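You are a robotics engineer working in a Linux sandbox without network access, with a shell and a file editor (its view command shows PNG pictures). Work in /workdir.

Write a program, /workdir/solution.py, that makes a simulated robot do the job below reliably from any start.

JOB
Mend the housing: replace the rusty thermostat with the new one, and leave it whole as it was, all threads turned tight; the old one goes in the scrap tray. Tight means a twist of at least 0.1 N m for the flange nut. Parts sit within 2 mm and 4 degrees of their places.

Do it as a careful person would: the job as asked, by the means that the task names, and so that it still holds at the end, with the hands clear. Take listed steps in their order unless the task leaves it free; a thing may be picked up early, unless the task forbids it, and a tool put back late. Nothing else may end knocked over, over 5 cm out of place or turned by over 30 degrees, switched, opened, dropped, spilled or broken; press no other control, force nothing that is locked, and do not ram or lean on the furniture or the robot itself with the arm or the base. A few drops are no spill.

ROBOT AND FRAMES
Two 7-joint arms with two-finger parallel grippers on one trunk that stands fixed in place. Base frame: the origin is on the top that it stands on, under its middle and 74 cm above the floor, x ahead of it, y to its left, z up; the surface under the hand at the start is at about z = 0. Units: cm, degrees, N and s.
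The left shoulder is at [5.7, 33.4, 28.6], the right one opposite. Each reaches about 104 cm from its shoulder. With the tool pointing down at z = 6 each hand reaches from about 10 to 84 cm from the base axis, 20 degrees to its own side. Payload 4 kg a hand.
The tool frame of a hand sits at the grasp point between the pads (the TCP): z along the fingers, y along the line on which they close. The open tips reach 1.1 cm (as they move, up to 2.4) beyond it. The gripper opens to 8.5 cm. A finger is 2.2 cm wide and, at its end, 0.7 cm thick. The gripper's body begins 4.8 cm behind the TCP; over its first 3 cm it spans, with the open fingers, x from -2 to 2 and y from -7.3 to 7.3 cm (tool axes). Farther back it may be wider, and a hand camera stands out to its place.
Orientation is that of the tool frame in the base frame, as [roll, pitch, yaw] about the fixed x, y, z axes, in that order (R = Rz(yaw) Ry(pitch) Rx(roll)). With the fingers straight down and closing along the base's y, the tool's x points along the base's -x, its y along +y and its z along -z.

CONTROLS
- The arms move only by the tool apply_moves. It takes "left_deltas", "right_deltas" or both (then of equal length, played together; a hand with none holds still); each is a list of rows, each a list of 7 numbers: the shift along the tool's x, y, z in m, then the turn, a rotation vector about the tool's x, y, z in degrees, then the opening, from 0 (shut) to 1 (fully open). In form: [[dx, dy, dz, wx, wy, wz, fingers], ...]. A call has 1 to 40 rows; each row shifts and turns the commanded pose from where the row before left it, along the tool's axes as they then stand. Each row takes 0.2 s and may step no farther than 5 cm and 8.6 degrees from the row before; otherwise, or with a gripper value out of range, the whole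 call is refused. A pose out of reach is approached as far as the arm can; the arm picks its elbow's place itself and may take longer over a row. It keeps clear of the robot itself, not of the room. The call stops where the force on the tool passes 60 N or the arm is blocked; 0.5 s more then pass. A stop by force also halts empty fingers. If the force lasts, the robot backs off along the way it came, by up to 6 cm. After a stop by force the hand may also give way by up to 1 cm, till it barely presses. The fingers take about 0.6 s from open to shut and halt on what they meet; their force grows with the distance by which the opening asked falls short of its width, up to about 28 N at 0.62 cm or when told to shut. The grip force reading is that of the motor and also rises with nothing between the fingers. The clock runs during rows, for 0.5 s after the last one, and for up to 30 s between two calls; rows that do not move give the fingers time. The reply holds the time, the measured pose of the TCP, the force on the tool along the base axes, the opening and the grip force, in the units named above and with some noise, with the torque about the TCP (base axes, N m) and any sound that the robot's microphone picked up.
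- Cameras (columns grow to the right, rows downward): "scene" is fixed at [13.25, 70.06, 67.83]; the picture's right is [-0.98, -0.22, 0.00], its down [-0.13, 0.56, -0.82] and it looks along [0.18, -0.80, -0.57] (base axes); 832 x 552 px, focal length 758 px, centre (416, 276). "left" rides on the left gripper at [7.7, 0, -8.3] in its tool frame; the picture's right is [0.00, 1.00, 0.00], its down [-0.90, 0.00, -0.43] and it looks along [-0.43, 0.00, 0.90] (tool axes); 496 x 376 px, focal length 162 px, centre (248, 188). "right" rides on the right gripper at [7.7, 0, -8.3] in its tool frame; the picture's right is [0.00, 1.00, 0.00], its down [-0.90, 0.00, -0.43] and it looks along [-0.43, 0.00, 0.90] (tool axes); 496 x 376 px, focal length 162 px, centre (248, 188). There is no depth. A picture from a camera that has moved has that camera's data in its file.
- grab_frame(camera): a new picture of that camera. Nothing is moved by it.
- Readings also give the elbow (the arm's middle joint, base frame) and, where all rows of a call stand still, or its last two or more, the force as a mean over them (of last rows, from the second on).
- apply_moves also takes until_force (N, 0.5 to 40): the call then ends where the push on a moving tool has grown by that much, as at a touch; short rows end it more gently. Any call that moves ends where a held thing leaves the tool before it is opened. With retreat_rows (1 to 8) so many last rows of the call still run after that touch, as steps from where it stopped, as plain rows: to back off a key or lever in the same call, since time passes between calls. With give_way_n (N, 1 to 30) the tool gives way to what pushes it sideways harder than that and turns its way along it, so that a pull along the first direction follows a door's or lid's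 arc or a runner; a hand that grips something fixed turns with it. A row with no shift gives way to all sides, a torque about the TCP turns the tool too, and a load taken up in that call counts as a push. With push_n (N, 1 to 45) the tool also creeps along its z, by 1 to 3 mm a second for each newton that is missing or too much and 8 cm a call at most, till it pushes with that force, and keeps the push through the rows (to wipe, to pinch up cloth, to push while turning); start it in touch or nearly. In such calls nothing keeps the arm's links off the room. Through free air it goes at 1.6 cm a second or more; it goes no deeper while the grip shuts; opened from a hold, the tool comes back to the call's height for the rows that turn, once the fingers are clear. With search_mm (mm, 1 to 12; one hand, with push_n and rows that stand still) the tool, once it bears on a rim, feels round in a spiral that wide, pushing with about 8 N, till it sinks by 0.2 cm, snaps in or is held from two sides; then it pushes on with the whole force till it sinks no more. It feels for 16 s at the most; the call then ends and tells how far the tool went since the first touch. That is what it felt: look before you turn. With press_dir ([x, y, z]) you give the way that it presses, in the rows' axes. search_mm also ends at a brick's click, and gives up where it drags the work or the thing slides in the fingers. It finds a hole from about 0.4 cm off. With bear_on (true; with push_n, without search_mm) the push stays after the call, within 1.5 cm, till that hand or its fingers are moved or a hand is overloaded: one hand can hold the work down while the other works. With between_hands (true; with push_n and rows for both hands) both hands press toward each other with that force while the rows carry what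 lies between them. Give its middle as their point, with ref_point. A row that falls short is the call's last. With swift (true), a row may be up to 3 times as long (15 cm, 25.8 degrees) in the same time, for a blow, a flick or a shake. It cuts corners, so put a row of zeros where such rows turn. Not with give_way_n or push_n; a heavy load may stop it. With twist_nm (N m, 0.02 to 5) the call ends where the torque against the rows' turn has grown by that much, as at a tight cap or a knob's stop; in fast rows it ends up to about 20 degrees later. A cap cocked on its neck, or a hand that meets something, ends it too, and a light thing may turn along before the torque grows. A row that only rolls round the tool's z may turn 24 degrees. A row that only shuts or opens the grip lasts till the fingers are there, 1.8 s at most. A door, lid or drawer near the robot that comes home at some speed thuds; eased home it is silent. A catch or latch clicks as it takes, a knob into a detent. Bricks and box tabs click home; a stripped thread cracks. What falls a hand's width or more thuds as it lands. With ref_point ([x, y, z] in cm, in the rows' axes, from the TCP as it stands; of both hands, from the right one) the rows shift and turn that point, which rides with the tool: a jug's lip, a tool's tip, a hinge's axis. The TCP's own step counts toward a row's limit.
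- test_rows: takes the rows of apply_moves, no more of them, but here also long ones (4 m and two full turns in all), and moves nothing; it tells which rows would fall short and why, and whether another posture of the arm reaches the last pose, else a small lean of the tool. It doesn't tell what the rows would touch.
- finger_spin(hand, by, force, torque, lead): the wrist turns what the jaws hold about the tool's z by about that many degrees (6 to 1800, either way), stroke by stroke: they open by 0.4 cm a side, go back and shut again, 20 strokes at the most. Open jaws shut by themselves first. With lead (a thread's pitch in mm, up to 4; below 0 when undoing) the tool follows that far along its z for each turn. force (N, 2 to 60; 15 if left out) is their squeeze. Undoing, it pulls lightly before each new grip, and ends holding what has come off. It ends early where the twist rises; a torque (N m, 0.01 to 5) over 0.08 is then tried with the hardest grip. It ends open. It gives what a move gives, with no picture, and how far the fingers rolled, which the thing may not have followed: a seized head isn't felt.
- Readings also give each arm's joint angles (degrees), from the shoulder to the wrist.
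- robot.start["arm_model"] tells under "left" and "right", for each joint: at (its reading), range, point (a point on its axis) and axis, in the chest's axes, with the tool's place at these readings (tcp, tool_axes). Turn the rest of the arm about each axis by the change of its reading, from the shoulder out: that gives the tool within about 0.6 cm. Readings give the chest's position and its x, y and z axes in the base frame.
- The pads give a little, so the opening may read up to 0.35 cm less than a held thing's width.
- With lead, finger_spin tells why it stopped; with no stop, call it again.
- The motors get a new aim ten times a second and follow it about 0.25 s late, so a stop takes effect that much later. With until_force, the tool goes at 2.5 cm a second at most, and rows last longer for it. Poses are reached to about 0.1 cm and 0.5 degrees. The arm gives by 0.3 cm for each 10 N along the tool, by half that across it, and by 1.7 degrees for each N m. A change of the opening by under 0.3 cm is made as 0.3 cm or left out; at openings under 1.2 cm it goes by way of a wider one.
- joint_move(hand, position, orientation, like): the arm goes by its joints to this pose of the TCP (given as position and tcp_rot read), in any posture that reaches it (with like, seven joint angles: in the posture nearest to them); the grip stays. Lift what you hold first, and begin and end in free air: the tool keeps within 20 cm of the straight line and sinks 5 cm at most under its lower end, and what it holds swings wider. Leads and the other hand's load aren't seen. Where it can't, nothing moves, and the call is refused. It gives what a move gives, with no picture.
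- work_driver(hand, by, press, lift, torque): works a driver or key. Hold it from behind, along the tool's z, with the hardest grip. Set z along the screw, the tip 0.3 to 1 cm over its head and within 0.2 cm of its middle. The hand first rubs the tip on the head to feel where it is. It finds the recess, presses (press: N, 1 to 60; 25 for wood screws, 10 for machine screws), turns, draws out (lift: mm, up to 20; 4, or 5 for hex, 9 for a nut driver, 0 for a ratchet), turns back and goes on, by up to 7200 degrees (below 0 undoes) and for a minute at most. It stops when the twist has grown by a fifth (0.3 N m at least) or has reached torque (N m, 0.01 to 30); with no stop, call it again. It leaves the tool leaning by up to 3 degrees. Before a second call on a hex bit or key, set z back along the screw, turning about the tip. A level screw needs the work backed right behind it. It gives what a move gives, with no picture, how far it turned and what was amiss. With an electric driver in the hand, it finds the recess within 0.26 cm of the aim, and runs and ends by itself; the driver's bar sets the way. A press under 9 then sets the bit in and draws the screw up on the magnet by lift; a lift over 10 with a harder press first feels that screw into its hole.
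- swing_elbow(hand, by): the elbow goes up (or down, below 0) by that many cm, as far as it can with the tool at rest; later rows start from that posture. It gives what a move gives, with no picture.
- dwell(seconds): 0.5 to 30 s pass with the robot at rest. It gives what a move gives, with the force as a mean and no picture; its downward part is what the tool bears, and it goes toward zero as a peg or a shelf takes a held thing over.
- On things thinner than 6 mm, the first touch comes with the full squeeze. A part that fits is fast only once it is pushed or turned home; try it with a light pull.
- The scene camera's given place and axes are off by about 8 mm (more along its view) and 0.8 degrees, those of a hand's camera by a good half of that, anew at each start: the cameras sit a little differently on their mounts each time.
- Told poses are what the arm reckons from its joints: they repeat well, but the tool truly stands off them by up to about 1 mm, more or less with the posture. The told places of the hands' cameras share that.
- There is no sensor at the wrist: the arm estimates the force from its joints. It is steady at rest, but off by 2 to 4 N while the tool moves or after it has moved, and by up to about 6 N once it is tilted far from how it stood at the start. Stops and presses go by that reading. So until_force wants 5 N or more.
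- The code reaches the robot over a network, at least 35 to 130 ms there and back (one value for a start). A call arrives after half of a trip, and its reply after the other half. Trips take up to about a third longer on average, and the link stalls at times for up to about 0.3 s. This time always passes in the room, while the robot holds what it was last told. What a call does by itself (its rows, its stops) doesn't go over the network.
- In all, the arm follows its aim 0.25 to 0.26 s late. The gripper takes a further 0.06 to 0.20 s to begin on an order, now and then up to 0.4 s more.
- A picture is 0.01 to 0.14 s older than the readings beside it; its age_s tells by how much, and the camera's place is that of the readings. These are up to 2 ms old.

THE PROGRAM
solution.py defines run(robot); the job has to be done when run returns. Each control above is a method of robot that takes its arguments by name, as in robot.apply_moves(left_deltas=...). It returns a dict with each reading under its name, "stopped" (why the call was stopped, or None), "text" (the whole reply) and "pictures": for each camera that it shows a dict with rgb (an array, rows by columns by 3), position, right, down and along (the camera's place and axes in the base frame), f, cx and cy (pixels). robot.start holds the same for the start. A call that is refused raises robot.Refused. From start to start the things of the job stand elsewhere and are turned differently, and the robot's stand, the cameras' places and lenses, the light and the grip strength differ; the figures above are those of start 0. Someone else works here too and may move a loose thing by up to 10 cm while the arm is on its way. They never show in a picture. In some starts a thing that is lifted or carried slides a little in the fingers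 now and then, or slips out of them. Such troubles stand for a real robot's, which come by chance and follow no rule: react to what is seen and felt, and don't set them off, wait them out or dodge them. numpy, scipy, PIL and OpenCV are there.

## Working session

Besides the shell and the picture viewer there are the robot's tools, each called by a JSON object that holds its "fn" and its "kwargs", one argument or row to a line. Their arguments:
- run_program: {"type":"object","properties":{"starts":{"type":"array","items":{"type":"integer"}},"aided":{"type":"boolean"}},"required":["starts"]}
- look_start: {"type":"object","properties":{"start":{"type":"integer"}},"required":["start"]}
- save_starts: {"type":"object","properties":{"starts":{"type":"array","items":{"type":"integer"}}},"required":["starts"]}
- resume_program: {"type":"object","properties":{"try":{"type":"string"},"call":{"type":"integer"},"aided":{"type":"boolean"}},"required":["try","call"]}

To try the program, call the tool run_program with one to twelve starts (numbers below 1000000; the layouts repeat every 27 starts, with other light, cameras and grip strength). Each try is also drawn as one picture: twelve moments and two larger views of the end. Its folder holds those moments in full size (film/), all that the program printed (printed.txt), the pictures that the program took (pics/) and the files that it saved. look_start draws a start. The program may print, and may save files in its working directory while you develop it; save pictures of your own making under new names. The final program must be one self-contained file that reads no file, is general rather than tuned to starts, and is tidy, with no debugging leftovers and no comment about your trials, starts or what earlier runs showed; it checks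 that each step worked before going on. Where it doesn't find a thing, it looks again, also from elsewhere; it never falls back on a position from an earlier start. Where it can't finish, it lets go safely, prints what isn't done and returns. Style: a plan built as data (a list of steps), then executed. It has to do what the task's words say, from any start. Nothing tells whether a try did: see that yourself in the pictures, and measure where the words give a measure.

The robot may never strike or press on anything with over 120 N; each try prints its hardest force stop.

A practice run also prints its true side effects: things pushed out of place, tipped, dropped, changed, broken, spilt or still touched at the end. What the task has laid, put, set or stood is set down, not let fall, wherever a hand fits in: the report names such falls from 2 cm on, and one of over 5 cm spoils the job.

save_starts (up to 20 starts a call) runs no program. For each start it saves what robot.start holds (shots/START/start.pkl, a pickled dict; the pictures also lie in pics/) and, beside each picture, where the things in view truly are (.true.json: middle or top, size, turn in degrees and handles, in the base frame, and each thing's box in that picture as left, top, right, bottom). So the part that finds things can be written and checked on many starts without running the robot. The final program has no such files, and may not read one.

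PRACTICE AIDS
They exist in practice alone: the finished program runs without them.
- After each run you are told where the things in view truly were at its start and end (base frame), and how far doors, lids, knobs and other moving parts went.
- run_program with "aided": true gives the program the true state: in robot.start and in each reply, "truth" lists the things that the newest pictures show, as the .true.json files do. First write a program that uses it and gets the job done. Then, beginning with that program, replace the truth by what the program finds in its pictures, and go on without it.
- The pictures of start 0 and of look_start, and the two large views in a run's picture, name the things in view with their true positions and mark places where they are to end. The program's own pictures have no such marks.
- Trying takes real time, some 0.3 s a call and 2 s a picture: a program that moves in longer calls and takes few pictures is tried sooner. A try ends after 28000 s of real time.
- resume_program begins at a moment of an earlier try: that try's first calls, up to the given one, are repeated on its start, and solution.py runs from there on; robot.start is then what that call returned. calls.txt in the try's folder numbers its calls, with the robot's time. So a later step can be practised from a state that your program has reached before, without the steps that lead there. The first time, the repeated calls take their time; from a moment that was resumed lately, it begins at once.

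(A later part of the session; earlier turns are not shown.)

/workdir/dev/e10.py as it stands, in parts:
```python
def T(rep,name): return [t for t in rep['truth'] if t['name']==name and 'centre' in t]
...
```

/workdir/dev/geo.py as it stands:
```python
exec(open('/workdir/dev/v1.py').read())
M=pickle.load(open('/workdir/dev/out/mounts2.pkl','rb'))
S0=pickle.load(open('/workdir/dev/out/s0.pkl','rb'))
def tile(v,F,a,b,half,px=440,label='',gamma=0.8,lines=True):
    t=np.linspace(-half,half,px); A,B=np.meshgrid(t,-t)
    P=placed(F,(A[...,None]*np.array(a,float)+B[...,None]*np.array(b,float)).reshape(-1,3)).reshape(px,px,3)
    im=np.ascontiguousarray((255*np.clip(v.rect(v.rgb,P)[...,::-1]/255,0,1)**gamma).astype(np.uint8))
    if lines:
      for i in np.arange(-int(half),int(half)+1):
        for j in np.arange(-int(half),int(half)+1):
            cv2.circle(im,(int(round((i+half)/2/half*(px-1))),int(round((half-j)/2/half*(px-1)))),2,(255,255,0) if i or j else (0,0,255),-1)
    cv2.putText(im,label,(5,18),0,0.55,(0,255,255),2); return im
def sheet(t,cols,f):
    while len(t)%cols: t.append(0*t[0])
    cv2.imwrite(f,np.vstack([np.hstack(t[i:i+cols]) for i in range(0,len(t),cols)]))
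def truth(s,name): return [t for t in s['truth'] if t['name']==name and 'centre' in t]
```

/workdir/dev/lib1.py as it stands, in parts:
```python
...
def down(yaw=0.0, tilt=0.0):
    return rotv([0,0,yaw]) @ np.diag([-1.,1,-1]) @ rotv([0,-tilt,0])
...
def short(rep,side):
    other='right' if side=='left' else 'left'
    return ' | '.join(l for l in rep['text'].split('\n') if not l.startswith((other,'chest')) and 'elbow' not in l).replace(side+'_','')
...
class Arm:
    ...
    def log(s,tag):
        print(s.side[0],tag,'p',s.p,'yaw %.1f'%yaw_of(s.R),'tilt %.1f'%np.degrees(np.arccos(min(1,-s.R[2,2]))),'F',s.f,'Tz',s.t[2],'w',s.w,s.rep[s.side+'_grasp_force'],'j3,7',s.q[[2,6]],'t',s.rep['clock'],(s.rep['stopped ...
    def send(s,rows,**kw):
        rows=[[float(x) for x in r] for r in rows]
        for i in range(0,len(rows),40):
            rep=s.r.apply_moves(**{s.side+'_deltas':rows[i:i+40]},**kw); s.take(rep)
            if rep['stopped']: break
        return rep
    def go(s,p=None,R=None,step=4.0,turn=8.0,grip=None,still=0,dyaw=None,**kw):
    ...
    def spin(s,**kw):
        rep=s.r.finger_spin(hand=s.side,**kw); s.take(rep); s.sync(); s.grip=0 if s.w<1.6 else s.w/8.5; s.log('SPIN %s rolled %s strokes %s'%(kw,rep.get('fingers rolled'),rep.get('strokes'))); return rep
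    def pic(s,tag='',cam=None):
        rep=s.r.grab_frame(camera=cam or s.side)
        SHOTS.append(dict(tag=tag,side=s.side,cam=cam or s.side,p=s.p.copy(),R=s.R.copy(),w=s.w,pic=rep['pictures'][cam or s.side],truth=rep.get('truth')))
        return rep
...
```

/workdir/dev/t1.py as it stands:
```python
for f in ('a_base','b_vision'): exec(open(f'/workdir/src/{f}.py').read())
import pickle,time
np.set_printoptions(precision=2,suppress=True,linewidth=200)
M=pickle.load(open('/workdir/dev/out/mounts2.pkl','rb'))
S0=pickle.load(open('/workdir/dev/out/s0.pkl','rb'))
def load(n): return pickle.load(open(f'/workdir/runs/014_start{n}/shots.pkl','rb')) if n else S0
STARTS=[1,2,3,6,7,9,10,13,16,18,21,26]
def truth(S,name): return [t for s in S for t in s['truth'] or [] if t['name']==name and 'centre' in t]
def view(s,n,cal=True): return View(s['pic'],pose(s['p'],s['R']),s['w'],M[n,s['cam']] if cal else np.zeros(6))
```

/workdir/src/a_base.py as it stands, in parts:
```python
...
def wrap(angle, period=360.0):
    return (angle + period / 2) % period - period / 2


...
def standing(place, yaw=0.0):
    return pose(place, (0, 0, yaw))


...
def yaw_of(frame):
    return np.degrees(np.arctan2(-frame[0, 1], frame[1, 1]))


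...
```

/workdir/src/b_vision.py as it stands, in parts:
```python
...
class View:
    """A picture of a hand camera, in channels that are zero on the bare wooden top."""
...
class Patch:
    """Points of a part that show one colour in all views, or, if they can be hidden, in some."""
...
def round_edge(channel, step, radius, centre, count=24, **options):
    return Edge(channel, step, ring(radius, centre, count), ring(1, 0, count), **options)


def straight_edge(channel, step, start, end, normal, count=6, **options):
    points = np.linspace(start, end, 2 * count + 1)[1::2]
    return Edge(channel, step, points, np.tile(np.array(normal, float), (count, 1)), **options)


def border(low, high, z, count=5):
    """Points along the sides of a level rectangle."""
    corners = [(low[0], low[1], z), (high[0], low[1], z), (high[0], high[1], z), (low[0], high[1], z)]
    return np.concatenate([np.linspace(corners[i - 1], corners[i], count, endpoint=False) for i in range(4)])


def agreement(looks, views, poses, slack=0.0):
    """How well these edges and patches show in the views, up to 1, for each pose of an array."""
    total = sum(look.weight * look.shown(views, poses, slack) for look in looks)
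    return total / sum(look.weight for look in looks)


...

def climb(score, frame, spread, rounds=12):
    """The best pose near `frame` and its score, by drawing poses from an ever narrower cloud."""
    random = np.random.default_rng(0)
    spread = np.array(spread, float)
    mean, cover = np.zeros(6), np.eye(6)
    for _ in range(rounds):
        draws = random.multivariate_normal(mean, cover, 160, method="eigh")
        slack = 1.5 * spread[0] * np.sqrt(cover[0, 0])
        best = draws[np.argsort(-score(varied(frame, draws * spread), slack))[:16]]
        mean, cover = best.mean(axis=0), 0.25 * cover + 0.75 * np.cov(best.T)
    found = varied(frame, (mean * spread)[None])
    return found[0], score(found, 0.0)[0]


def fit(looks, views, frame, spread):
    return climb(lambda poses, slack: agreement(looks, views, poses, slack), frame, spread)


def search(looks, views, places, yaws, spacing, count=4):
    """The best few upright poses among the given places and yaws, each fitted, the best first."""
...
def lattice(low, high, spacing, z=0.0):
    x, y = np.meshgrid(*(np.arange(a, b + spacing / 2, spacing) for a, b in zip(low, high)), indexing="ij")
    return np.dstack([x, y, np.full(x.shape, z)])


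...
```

```bash
cd /workdir && python3 - <<'E'
s=open('src/b_vision.py').read()
s=s.replace('''        mean, cover = best.mean(axis=0), 0.25 * cover + 0.75 * np.cov(best.T)
''','''        mean, cover = best.mean(axis=0), 0.2 * cover + 0.8 * (best - mean).T @ (best - mean) / len(best)
''').replace('rounds=12','rounds=14')
open('src/b_vision.py','w').write(s)
E
cat > dev/t1b.py <<'E'
exec(open('/workdir/dev/t1.py').read())
TRAY=[Patch("red",border((-6.5,-5),(6.5,5),1.5)),Patch("foreign",border((-4,-3),(4,3),0.5,3),0.5),Patch("wood",border((-7.6,-6.1),(7.6,6.1),1.5),hideable=True)]
RIM=[round_edge("light",0.6,2.39,(0,0,2.8),32),round_edge("light",-0.6,2.68,(0,0,2.7),32,weight=0.5)]
def bridge(ch,step):
    out=[]
    for side in (1,-1):
        for a,b in (((-1.9,3.0),(-0.6,4.6)),((-0.6,4.6),(0.6,4.6)),((0.6,4.6),(1.9,3.0))):
            out.append(straight_edge(ch,step,(a[0],side*0.6,a[1]),(b[0],side*0.6,b[1]),(0,side,0),signed=False))
        out.append(straight_edge(ch,step,(side*0.6,-0.6,4.6),(side*0.6,0.6,4.6),(side,0,0),signed=False))
    return out
BR=bridge("light",0.25); BR2=BR+[straight_edge("yellowness",-0.3,(-1,s*0.6,3.3),(1,s*0.6,3.3),(0,s,0),reach=0.3,weight=2) for s in (1,-1)]
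def yawfit(looks,V,F):
    ys=np.arange(0,180,3.); sc=agreement(looks,V,np.array([standing(F[:3,3],y) for y in ys]),0.15)
    b=ys[sc.argmax()]; return b,sc.max(),sc[abs(wrap(ys-b,180))>25].max()
for n in STARTS:
    S=load(n)
    V=[view(s,n) for s in S[3:] if s['tag'] in('over','cal')]
    tt=truth(S,'scrap tray')[0]
    r=search(TRAY,[V[i] for i in (0,1,2,5,13,16)],lattice((5,-45),(58,55),2).reshape(-1,3),np.arange(0,180,20),2,2)
    out=f"{n} T {r[0][0][:2,3]-tt['centre'][:2]} {wrap(yaw_of(r[0][0])-tt['yaw'],180):.1f} {r[0][1]:.2f}"
    tt=truth(S,'new thermostat')[0]; c=np.array(tt['centre'])*[1,1,0]
    F,sc=fit(RIM,V,standing(c+0.1*np.array([1,1,0])),(0.2,0.2,0,0,0,0)); out+=f" | far {F[:2,3]-c[:2]} {sc:.2f}"
    for L in (BR,BR2):
        y,a,b=yawfit(L,V,F); out+=f" y {wrap(y-tt['yaw'],180):.0f} {a:.2f}/{b:.2f}"
    print(out)
    for s in S:
        if s['tag'] in ('new above','new held','carried'):
            tt=truth([s],'new thermostat')[0]; c=np.array([*tt['centre'][:2],tt['foot_top_z'][0]]); v=[view(s,n)]
            F,sc=fit(RIM,v,standing(c+0.1*np.array([1,1,0])),(0.2,0.2,0,0,0,0)); out=f"      {s['tag']:10} {s['R'].T@(F[:3,3]-c)} {sc:.2f}"
            F2,sc=fit(RIM,v,standing(c+0.1*np.array([1,1,0])),(0.2,0.2,0.3,0,0,0)); out+=f" free z {s['R'].T@(F2[:3,3]-c)} {sc:.2f}"
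            for L in (BR,BR2):
                y,a,b=yawfit(L,v,F); out+=f" y {wrap(y-tt['yaw'],180):.0f} {a:.2f}/{b:.2f}"
            print(out)
            if s['tag']=='carried': break
for s in S0:
    if s['tag'] in ('old','old above','old in tray','old held') and s['cam']!='scene':
        tt=truth([s],'rusty thermostat')[0]; c=np.array([*tt['centre'][:2],tt['foot_top_z'][0]]); v=[view(s,0)]
        F,sc=fit(RIM,v,standing(c+0.1*np.array([1,1,0])),(0.2,0.2,0,0,0,0)); y,a,b=yawfit(BR,v,F)
        print(s['tag'],s['p'],F[:3,3]-c,f"{sc:.2f} y {wrap(y-tt['yaw'],180):.0f} {a:.2f}/{b:.2f}")
E
python3 dev/t1b.py
```

```text
1 T [-1.22 -0.74] 0.9 0.86 | far [ 0.02 -0.03] 0.49 y 2 0.46/0.34 y -1 0.40/0.26
      new above  [ 0.09 -0.01 -0.  ] 0.70 free z [ 0.27 -0.   -0.38] 0.76 y 2 0.47/0.44 y 2 0.52/0.37
      new held   [ 0.09 -0.07 -0.  ] 0.78 free z [ 0.17 -0.06 -0.19] 0.80 y -43 0.35/0.35 y -43 0.23/0.22
      carried    [ 0.06 -0.02  0.  ] 0.83 free z [ 0.09 -0.04 -0.07] 0.83 y 35 0.36/0.35 y -1 0.35/0.25
2 T [-0.25 -0.52] 0.3 0.89 | far [ 0.16 -0.02] 0.51 y -3 0.47/0.40 y -3 0.37/0.28
      new above  [ 0.05  0.01 -0.  ] 0.77 free z [-0.07 -0.01  0.26] 0.81 y 0 0.71/0.52 y 0 0.62/0.37
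      new held   [ 0.1   0.02 -0.  ] 0.74 free z [-0.09  0.03  0.32] 0.79 y 3 0.45/0.25 y 3 0.30/0.21
      carried    [0.03 0.06 0.  ] 0.71 free z [-0.16  0.07  0.39] 0.80 y 3 0.43/0.29 y 3 0.28/0.20
3 T [-0.87 -0.61] -0.2 0.86 | far [ 0.19 -0.07] 0.45 y 1 0.51/0.37 y 1 0.39/0.25
6 T [-1.07 -0.42] -1.6 0.82 | far [ 0.09 -0.04] 0.70 y -1 0.53/0.37 y -1 0.48/0.29
      new above  [ 0.   -0.04 -0.  ] 0.95 free z [-0.03 -0.04  0.06] 0.96 y 2 0.64/0.42 y -1 0.67/0.38
      new held   [-0.09  0.06  0.  ] 0.90 free z [-0.13  0.02  0.07] 0.90 y -5 0.61/0.54 y 4 0.52/0.39
      new above  [-0.08 -0.05 -0.  ] 0.92 free z [-0.08 -0.05  0.01] 0.92 y 1 0.58/0.42 y -2 0.61/0.35
      new held   [-0.16  0.01  0.  ] 0.81 free z [-0.2   0.02  0.06] 0.81 y 16 0.38/0.31 y 16 0.26/0.20
      carried    [-0.05 -0.   -0.  ] 0.86 free z [-0.06 -0.    0.01] 0.86 y 16 0.36/0.32 y 16 0.24/0.21
7 T [-0.   -0.16] -0.1 0.95 | far [ 0.06 -0.08] 0.76 y 1 0.64/0.52 y 4 0.50/0.35
      new above  [-0.03  0.04  0.  ] 0.96 free z [-0.02  0.04 -0.02] 0.96 y -2 0.68/0.50 y -2 0.70/0.42
      new held   [-0.01  0.04 -0.  ] 0.84 free z [-0.07  0.01  0.11] 0.85 y -2 0.50/0.42 y -2 0.33/0.29
      carried    [ 0.06 -0.06  0.  ] 0.85 free z [ 0.01 -0.05  0.09] 0.86 y -2 0.53/0.43 y -2 0.36/0.30
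9 T [ 0.35 -0.18] -0.3 0.83 | far [ 0.14 -0.01] 0.51 y 2 0.47/0.36 y 2 0.39/0.29
10 T [0.14 0.04] -0.3 0.95 | far [ 0.03 -0.04] 0.61 y 0 0.55/0.49 y 0 0.42/0.30
      new above  [-0.02 -0.03  0.  ] 0.94 free z [-0.04 -0.03  0.04] 0.94 y 0 0.59/0.45 y 0 0.63/0.43
      new held   [-0.01 -0.08  0.  ] 0.82 free z [-0.09 -0.07  0.13] 0.83 y 3 0.42/0.28 y 3 0.28/0.18
      carried    [ 0.04 -0.01 -0.  ] 0.85 free z [-0.1  -0.02  0.21] 0.86 y 3 0.40/0.38 y 3 0.36/0.26
13 T [ 0.05 -0.5 ] -3.1 0.82 | far [ 0.13 -0.03] 0.52 y 0 0.41/0.35 y 0 0.31/0.21
      new above  [ 0.02  0.   -0.  ] 0.94 free z [ 0.07 -0.   -0.09] 0.94 y 0 0.70/0.49 y 0 0.71/0.41
      new held   [ 0.02 -0.09  0.  ] 0.86 free z [-0.01 -0.09  0.03] 0.86 y 42 0.48/0.45 y 42 0.31/0.29
      carried    [ 0.   -0.04  0.  ] 0.87 free z [ 0.01 -0.04 -0.  ] 0.87 y 3 0.47/0.45 y 3 0.32/0.30
16 T [-0.24 -0.59] -0.6 0.90 | far [-0.11 -0.02] 0.79 y 0 0.71/0.52 y 0 0.59/0.39
18 T [-1.39  0.3 ] -2.4 0.77 | far [ 0.06 -0.01] 0.51 y 2 0.55/0.51 y 2 0.40/0.34
      new above  [ 0.1  -0.05 -0.  ] 0.94 free z [ 0.16 -0.06 -0.11] 0.95 y 2 0.64/0.42 y 2 0.66/0.37
      new held   [ 0.1  -0.03 -0.  ] 0.85 free z [ 0.09 -0.03  0.02] 0.85 y 44 0.52/0.45 y 44 0.35/0.30
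      new above  [ 0.06 -0.04 -0.  ] 0.95 free z [ 0.12 -0.04 -0.12] 0.95 y 1 0.68/0.45 y 1 0.69/0.38
      new held   [ 0.09 -0.01 -0.  ] 0.85 free z [ 0.13 -0.01 -0.08] 0.85 y 43 0.51/0.46 y 43 0.34/0.31
      new above  [ 0.07  0.03 -0.  ] 0.95 free z [ 0.15  0.03 -0.14] 0.95 y 0 0.60/0.42 y 0 0.63/0.37
      new held   [ 0.08 -0.09  0.  ] 0.85 free z [ 0.07 -0.09  0.01] 0.85 y 39 0.53/0.51 y 39 0.35/0.34
      carried    [ 0.09 -0.01  0.  ] 0.89 free z [ 0.05 -0.02  0.04] 0.89 y 42 0.53/0.50 y 42 0.36/0.33
21 T [-0.41  0.15] -1.3 0.85 | far [0.18 0.02] 0.69 y 0 0.64/0.55 y 0 0.50/0.38
26 T [ 0.11 -0.05] 0.2 0.93 | far [ 0.12 -0.01] 0.66 y -2 0.55/0.45 y -2 0.44/0.29
      new above  [ 0.01 -0.07  0.  ] 0.97 free z [-0.05 -0.08  0.13] 0.97 y 1 0.63/0.45 y 1 0.67/0.38
      new held   [-0.   -0.08  0.  ] 0.86 free z [-0.09 -0.11  0.14] 0.87 y -47 0.45/0.45 y 40 0.30/0.30
      carried    [-0.06 -0.17  0.  ] 0.87 free z [-0.16 -0.17  0.15] 0.87 y 37 0.48/0.47 y 37 0.32/0.31
old [36.05  5.96 22.08] [-0.04  0.12  0.  ] 0.65 y 0 0.65/0.44
old [36.03  5.99 16.06] [0.01 0.15 0.  ] 0.67 y 0 0.65/0.45
old [36.02  5.96 13.08] [0.01 0.18 0.  ] 0.60 y 3 0.67/0.43
old [35.98  5.97 15.97] [ 0.05 -0.04  0.  ] 0.81 y 0 0.57/0.40
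old [36.02  5.98 15.97] [-0.18  0.17  0.  ] 0.69 y -3 0.57/0.41
old [36.02  2.97 14.08] [-0.13 -0.14  0.  ] 0.72 y 0 0.58/0.40
old [35.99  3.   13.14] [-0.13 -0.25  0.  ] 0.36 y 0 0.82/0.50
old above [36.03  6.05 14.97] [-0.02  0.1   0.  ] 0.59 y 0 0.66/0.44
old held [36.01  5.97 10.44] [-0.01  0.28  0.  ] 0.62 y 3 0.31/0.28
old in tray [ 19.91 -12.98  12.02] [0.05 0.14 0.  ] 0.61 y 0 0.63/0.45
```

```bash
cd /workdir && python3 - <<'E'
exec(open('/workdir/dev/geo.py').read())
T=[]
for s in S0:
    if s['cam']=='scene': continue
    v=View(s['pic'],M[0,s['cam']])
    if s['tag'] in ('outlet above','outlet let go','outlet up') and len(T)<8:
        t=truth(s,'water outlet')[0]; c=np.array([t['centre'][0]+1.2,t['centre'][1],t['foot_top_z'][0]]); print(s['tag'],t)
        if s['tag']=='outlet above':
            T.append(tile(v,standing(c+[0,0,0.6]),(0,-1,0),(1,0,0),7.5,label='z0.6'));T.append(tile(v,standing(c+[0,0,6.5]),(0,-1,0),(1,0,0),7.5,label='z6.5'))
        T.append(tile(v,standing(c+[0,0,2.4]),(0,-1,0),(1,0,0),7.5,label=s['tag']+' z2.4'))
while len(T)<8: T.append(0*T[0])
for s in S0:
    if s['cam']=='scene': continue
    v=View(s['pic'],M[0,s['cam']])
    if s['tag'] in ('nut on table','nut held','above','let go','nut over','nut on') and len(T)<16:
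        ts=truth(s,'flange nut'); t=min(ts,key=lambda t:np.linalg.norm(np.array(t['centre'])-s['p'])); print(s['tag'],t)
        T.append(tile(v,standing((*t['centre'][:2],t['foot_top_z'][0]+1.1)),(0,-1,0),(1,0,0),2.1,label=s['tag']))
sheet(T,4,'/workdir/dev/s1.png')
E
```

```text
outlet up {'name': 'water outlet', 'centre': [34.8, 6.1, 13.4], 'size': [11.8, 9.3, 8.1], 'yaw': -90.0, 'tilt': 0, 'foot_top_z': [9.4, 17.5]}
outlet up {'name': 'water outlet', 'centre': [34.9, 6.2, 19.4], 'size': [11.8, 9.3, 8.1], 'yaw': -90.0, 'tilt': 0, 'foot_top_z': [15.3, 23.4]}
outlet let go {'name': 'water outlet', 'centre': [32.8, 33.0, 4.0], 'size': [11.8, 9.3, 8.1], 'yaw': -90.0, 'tilt': 0, 'foot_top_z': [0.0, 8.1]}
outlet above {'name': 'water outlet', 'centre': [32.8, 33.0, 4.0], 'size': [11.8, 9.3, 8.1], 'yaw': -90.0, 'tilt': 0, 'foot_top_z': [0.0, 8.1]}
outlet up {'name': 'water outlet', 'centre': [32.8, 33.1, 17.4], 'size': [11.8, 9.3, 8.1], 'yaw': -90.0, 'tilt': 0, 'foot_top_z': [13.4, 21.5]}
let go {'name': 'flange nut', 'centre': [42.1, 24.0, 0.6], 'size': [1.7, 1.7, 1.1], 'yaw': -150.0, 'tilt': 0, 'foot_top_z': [0.0, 1.1]}
above {'name': 'flange nut', 'centre': [42.1, 24.0, 0.6], 'size': [1.7, 1.7, 1.1], 'yaw': -150.0, 'tilt': 0, 'foot_top_z': [0.0, 1.1]}
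let go {'name': 'flange nut', 'centre': [35.9, 26.1, 0.6], 'size': [1.7, 1.7, 1.1], 'yaw': -155.0, 'tilt': 0, 'foot_top_z': [0.0, 1.1]}
above {'name': 'flange nut', 'centre': [35.9, 26.1, 0.6], 'size': [1.7, 1.7, 1.1], 'yaw': -155.0, 'tilt': 0, 'foot_top_z': [0.0, 1.1]}
nut on table {'name': 'flange nut', 'centre': [42.1, 24.0, 0.6], 'size': [1.7, 1.7, 1.1], 'yaw': -150.0, 'tilt': 0, 'foot_top_z': [0.0, 1.1]}
nut held {'name': 'flange nut', 'centre': [42.1, 24.0, 0.6], 'size': [1.7, 1.7, 1.1], 'yaw': -150.0, 'tilt': 0, 'foot_top_z': [0.0, 1.1]}
nut over {'name': 'flange nut', 'centre': [36.1, 10.9, 13.6], 'size': [1.7, 1.7, 1.1], 'yaw': -113.0, 'tilt': 0, 'foot_top_z': [13.1, 14.2]}
nut over {'name': 'flange nut', 'centre': [36.0, 10.9, 11.8], 'size': [1.7, 1.7, 1.1], 'yaw': -113.0, 'tilt': 0, 'foot_top_z': [11.3, 12.4]}
```

View /workdir/dev/s1.png

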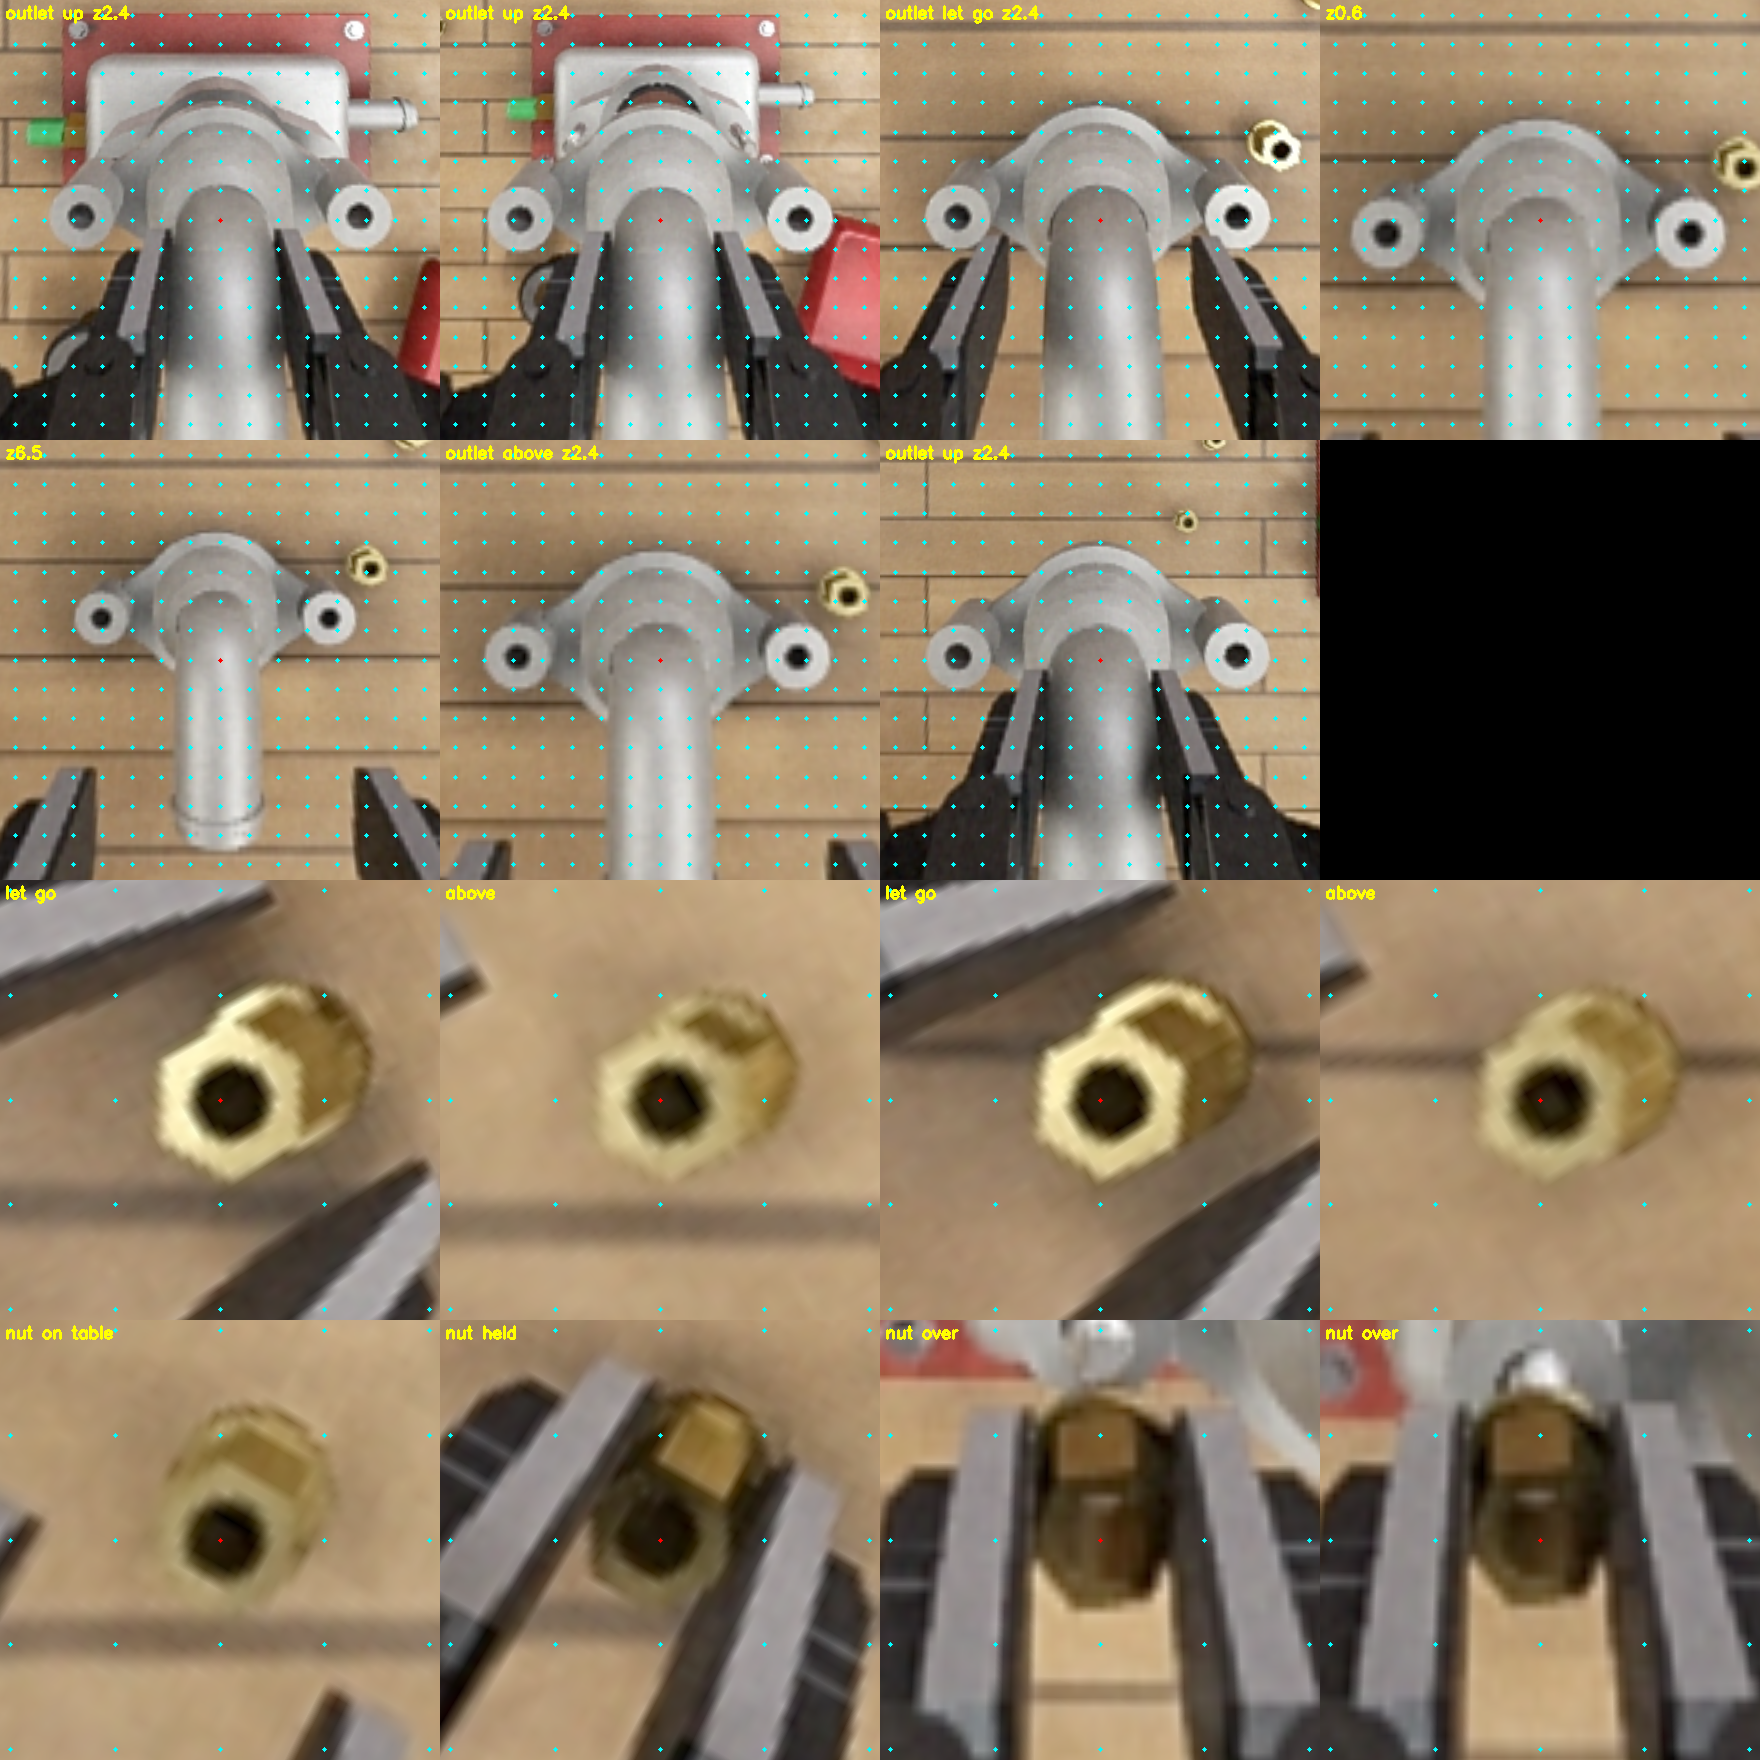

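```bash
cd /workdir && grep SPIN runs/013_start0/printed.txt | cut -c1-250; tail -8 runs/013_start0/printed.txt | cut -c1-200; sed -n 212,226p runs/013_start0/calls.txt | cut -c1-100; cat > dev/e11.py <<'E'
def main(robot):
    L=Arm(robot,'left'); L.log('start')
    def nut(rep):
        for t in rep.get('truth') or []:
            if t['name']=='flange nut' and t['centre'][2]>5: return t['yaw'],t['foot_top_z']
    for k in range(6):
        rep=L.spin(by=720,lead=1.25,force=20,torque=0.12); print(nut(L.pic()))
        if 'torque asked' in (rep['stopped'] or '') : break
        n=nut(L.pic()); L.go([36,10.8,n[1][0]+2.85])
    print(short(rep,'left'))
    y=nut(L.pic())[0]; y=yaw_of(L.R)+wrap(y+90-yaw_of(L.R),60)
    L.go([36,10.8,12.78],down(y),grip=0.3); L.go(grip=0,still=3)
    for k in range(14):
        rep=L.send([[0,0,0,0,0,4,0]]+[[0,0,0,0,0,0,0]]*2)
        print(k,'yaw %.1f'%yaw_of(L.R),'Tz',L.t[2],'w',L.w,nut(L.pic()),rep['stopped'],[l for l in rep['text'].split('\n') if 'sound' in l or 'heard' in l])
E
cat dev/lib1.py dev/e11.py > solution.py
```

```text
   T flange nut [36.1, 10.9, 13.6] -113.0 0 [1.7, 1.7, 1.1] [13.1, 14.2]
   T flange nut [35.9, 26.1, 0.6] -155.0 0 [1.7, 1.7, 1.1] [0.0, 1.1]
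l go [36.  10.8 14.2] p [36.   10.86 14.14] yaw 179.7 tilt 0.2 F [1.3 0.8 3.2] Tz 0.03 w 1.48 27.5 j3,7 [ 23.8 -23.2] t 413.6 
   T flange nut [36.0, 10.9, 11.8] -113.0 0 [1.7, 1.7, 1.1] [11.3, 12.4]
   T flange nut [35.9, 26.1, 0.6] -155.0 0 [1.7, 1.7, 1.1] [0.0, 1.1]
l go [36.  10.8 13. ] p [36.06 10.77 13.58] yaw 179.7 tilt 0.1 F [-0.6 -0.5  1.9] Tz -0.07 w 1.45 27.8 j3,7 [ 23.4 -22.8] t 416.4 stopped in row 10 (left hand): the force on the tool changed by as muc
   T flange nut [36.0, 10.8, 11.2] -104.0 0 [1.7, 1.7, 1.1] [10.7, 11.8]
   T flange nut [35.9, 26.1, 0.6] -155.0 0 [1.7, 1.7, 1.1] [0.0, 1.1]
212 408.5 s grab_frame
213 410.6 s apply_moves
214 412.0 s apply_moves
215 412.1 s grab_frame
216 413.6 s apply_moves
217 413.7 s grab_frame
218 416.4 s apply_moves
219 416.4 s grab_frame
```

{"fn": "resume_program", "kwargs": {
  "try": "runs/013_start0",
  "call": 219,
  "aided": true
}}

```text
start 0: the program crashed; ended at 409 s after 3 calls; force stops 0; side effects: none; picture: runs/015_start0/film.png
truly, at the start (base frame, cm): new thermostat middle [21.8, 13.7, 2.3], turned 158.0 degrees; water outlet middle [34.8, 6.0, 11.5], turned -90.0 degrees; flange nut middle [36.0, 10.8, 10.5], turned -90.0 degrees; flange nut middle [36.0, 1.2, 10.5], turned -90.0 degrees; scrap tray top [20.0, -13.0, 0.4], turned -105.0 degrees; leaflet middle [64.9, 2.7, 13.3], turned -98.0 degrees; scrap tray middle [20.0, -13.0, 1.5], turned -105.0 degrees; rust loosener can middle [75.2, -36.0, 11.0], turned -95.0 degrees
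truly, at the end (base frame, cm): new thermostat middle [36.0, 6.0, 7.0], turned -90.0 degrees; water outlet middle [12.5, 5.0, 3.0], turned -90.0 degrees; flange nut middle [42.1, 24.0, 0.6], turned -150.0 degrees; flange nut middle [35.9, 26.1, 0.6], turned -155.0 degrees; rusty thermostat middle [20.0, -13.0, 2.7], turned -90.0 degrees; scrap tray top [20.0, -13.0, 0.4], turned -105.0 degrees; leaflet middle [64.9, 2.7, 13.3], turned -98.0 degrees; scrap tray middle [20.0, -13.0, 1.5], turned -105.0 degrees; rust loosener can middle [75.2, -36.0, 11.0], turned -95.0 degrees
l start p [36.19 10.84 16.46] yaw -180.0 tilt 0.2 F [3.6 1.  2.1] Tz 0.14 w 0.0 20.1 j3,7 [ 25.9 -23.8] t 406.5 
l SPIN {'by': 720, 'lead': 1.25, 'force': 20, 'torque': 0.12} rolled 0.0 strokes 0 p [36.2  10.83 16.48] yaw -180.0 tilt 0.2 F [3.6 1.1 2.1] Tz 0.13 w 0.0 20.1 j3,7 [ 25.9 -23.8] t 408.6 the jaws are shut, and hold nothing
None
Traceback (most recent call last):
  File "solution.py", line 80, in run
    try: main(robot)
         ~~~~^^^^^^^
  File "solution.py", line 90, in main
    n=nut(L.pic()); L.go([36,10.8,n[1][0]+2.85])
                                  ~^^^
TypeError: 'NoneType' object is not subscriptable
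```

View /workdir/runs/015_start0/film.png

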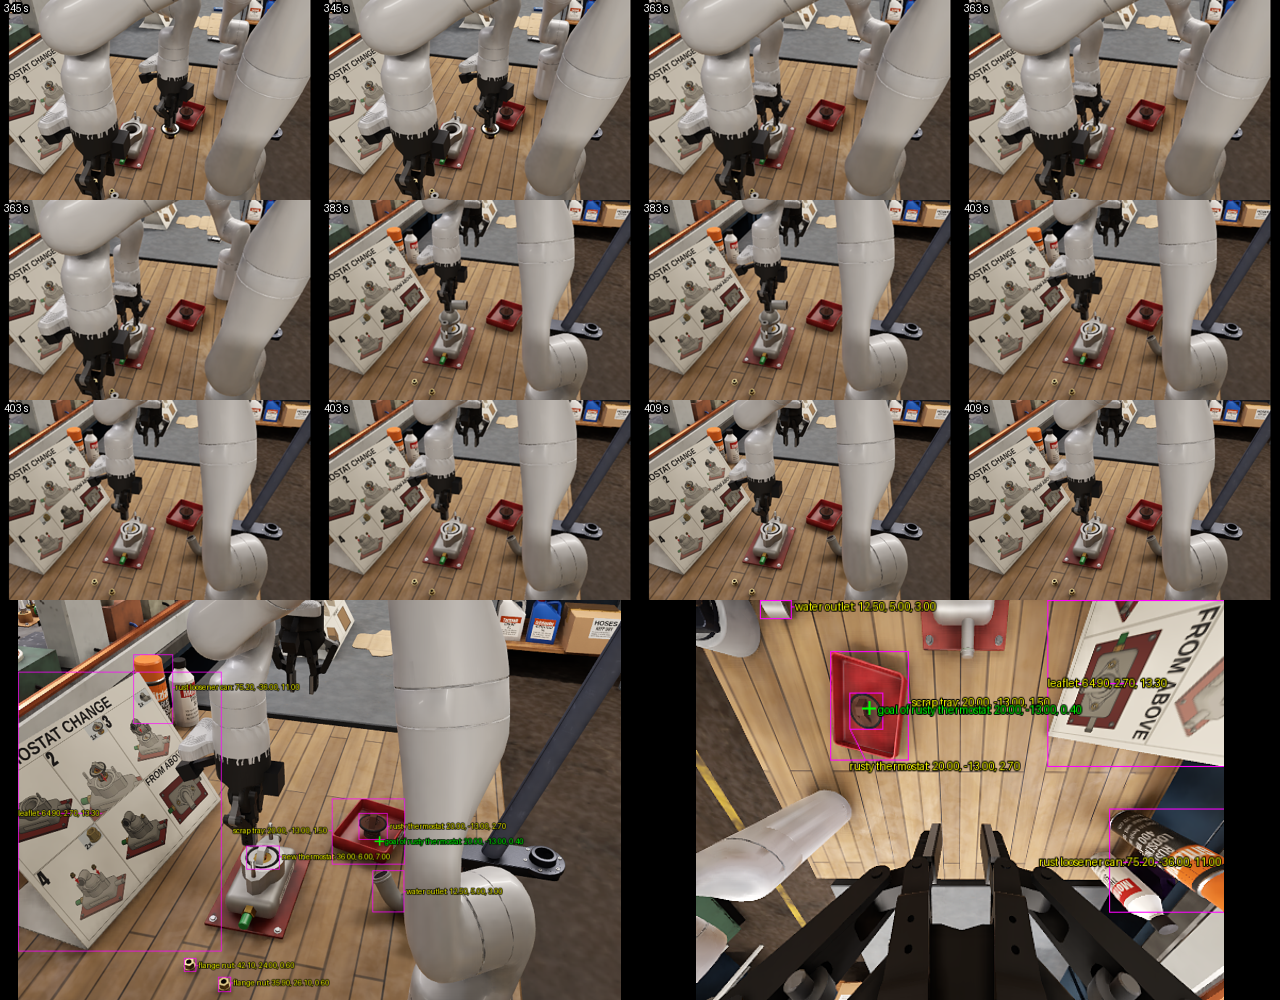

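```bash
cd /workdir && cat runs/015_start0/calls.txt | tail -60 | tr '\n' ';'; echo; sed -n 150,219p runs/013_start0/calls.txt | tr '\n' ';'; grep -h SPIN runs/01[23]_start0/printed.txt runs/009_start0/printed.txt | cut -c1-260
```

```text
163 349.6 s grab_frame;164 352.2 s apply_moves;165 352.3 s grab_frame;166 353.5 s apply_moves;167 354.2 s apply_moves;168 354.3 s grab_frame;169 357.2 s apply_moves;170 357.3 s grab_frame;171 358.4 s apply_moves;172 359.2 s apply_moves;173 359.3 s grab_frame;174 362.1 s apply_moves;175 362.2 s grab_frame;176 363.3 s apply_moves;177 364.3 s apply_moves;178 364.4 s grab_frame;179 365.5 s apply_moves;180 367.7 s apply_moves;181 369.8 s apply_moves;182 371.0 s apply_moves;183 372.6 s apply_moves;184 375.3 s apply_moves;185 375.4 s grab_frame;186 378.1 s apply_moves;187 378.2 s grab_frame;188 379.8 s apply_moves;189 379.9 s grab_frame;190 381.6 s apply_moves;191 381.6 s grab_frame;192 382.8 s apply_moves;193 383.6 s apply_moves;194 383.7 s grab_frame;195 385.9 s apply_moves;196 386.0 s grab_frame;197 387.2 s apply_moves;198 387.9 s apply_moves;199 388.0 s grab_frame;200 390.3 s apply_moves;201 390.4 s grab_frame;202 391.9 s apply_moves;203 392.0 s grab_frame;204 393.1 s apply_moves;205 394.1 s apply_moves;206 394.2 s grab_frame;207 395.8 s apply_moves;208 397.2 s apply_moves;209 397.3 s grab_frame;210 398.0 s apply_moves;211 399.6 s apply_moves;212 399.7 s grab_frame;213 401.1 s apply_moves;214 402.5 s apply_moves;215 402.6 s grab_frame;216 403.4 s apply_moves;217 403.4 s grab_frame;218 406.4 s apply_moves;219 406.5 s grab_frame;220 408.6 s finger_spin;221 408.7 s grab_frame;222 408.8 s grab_frame;
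150 336.8 s grab_frame;151 339.8 s apply_moves;152 339.8 s grab_frame;153 342.8 s apply_moves;154 343.6 s apply_moves;155 343.7 s grab_frame;156 345.3 s apply_moves;157 345.4 s grab_frame;158 348.3 s apply_moves;159 348.4 s grab_frame;160 352.1 s apply_moves;161 352.3 s grab_frame;162 353.3 s apply_moves;163 353.4 s grab_frame;164 356.1 s apply_moves;165 356.2 s grab_frame;166 357.4 s apply_moves;167 358.2 s apply_moves;168 358.3 s grab_frame;169 361.0 s apply_moves;170 361.1 s grab_frame;171 362.2 s apply_moves;172 363.0 s apply_moves;173 363.1 s grab_frame;174 366.3 s apply_moves;175 366.3 s grab_frame;176 367.5 s apply_moves;177 368.5 s apply_moves;178 368.6 s grab_frame;179 369.6 s apply_moves;180 372.5 s apply_moves;181 374.6 s apply_moves;182 375.9 s apply_moves;183 377.5 s apply_moves;184 379.5 s apply_moves;185 379.6 s grab_frame;186 382.3 s apply_moves;187 382.4 s grab_frame;188 383.9 s apply_moves;189 384.0 s grab_frame;190 386.2 s apply_moves;191 386.2 s grab_frame;192 387.4 s apply_moves;193 388.2 s apply_moves;194 388.3 s grab_frame;195 390.6 s apply_moves;196 390.7 s grab_frame;197 391.9 s apply_moves;198 392.7 s apply_moves;199 392.8 s grab_frame;200 395.0 s apply_moves;201 395.1 s grab_frame;202 400.4 s apply_moves;203 400.5 s grab_frame;204 401.6 s apply_moves;205 402.8 s apply_moves;206 402.9 s grab_frame;207 404.5 s apply_moves;208 405.9 s apply_moves;209 406.0 s grab_frame;210 406.8 s apply_moves;211 408.4 s apply_moves;212 408.5 s grab_frame;213 410.6 s apply_moves;214 412.0 s apply_moves;215 412.1 s grab_frame;216 413.6 s apply_moves;217 413.7 s grab_frame;218 416.4 s apply_moves;219 416.4 s grab_frame;l SPIN {'by': -1800, 'lead': -1.25, 'force': 25} rolled -490.0 strokes 3 p [36.   10.72 13.79] yaw -50.0 tilt 0.2 F [2.2 1.5 1.1] Tz -0.08 w 1.28 28.1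 j3,7 [   9.6 -160.8] t 106.3 it has come off its thread and is still held
l SPIN {'by': -1800, 'lead': -1.25, 'force': 25} rolled -490.0 strokes 3 p [36.01  1.24 13.48] yaw -50.1 tilt 0.1 F [1.7 1.5 2.7] Tz 0.01 w 1.68 28.3 j3,7 [  20.2 -163.8] t 219.6 it has come off its thread and is still held
```

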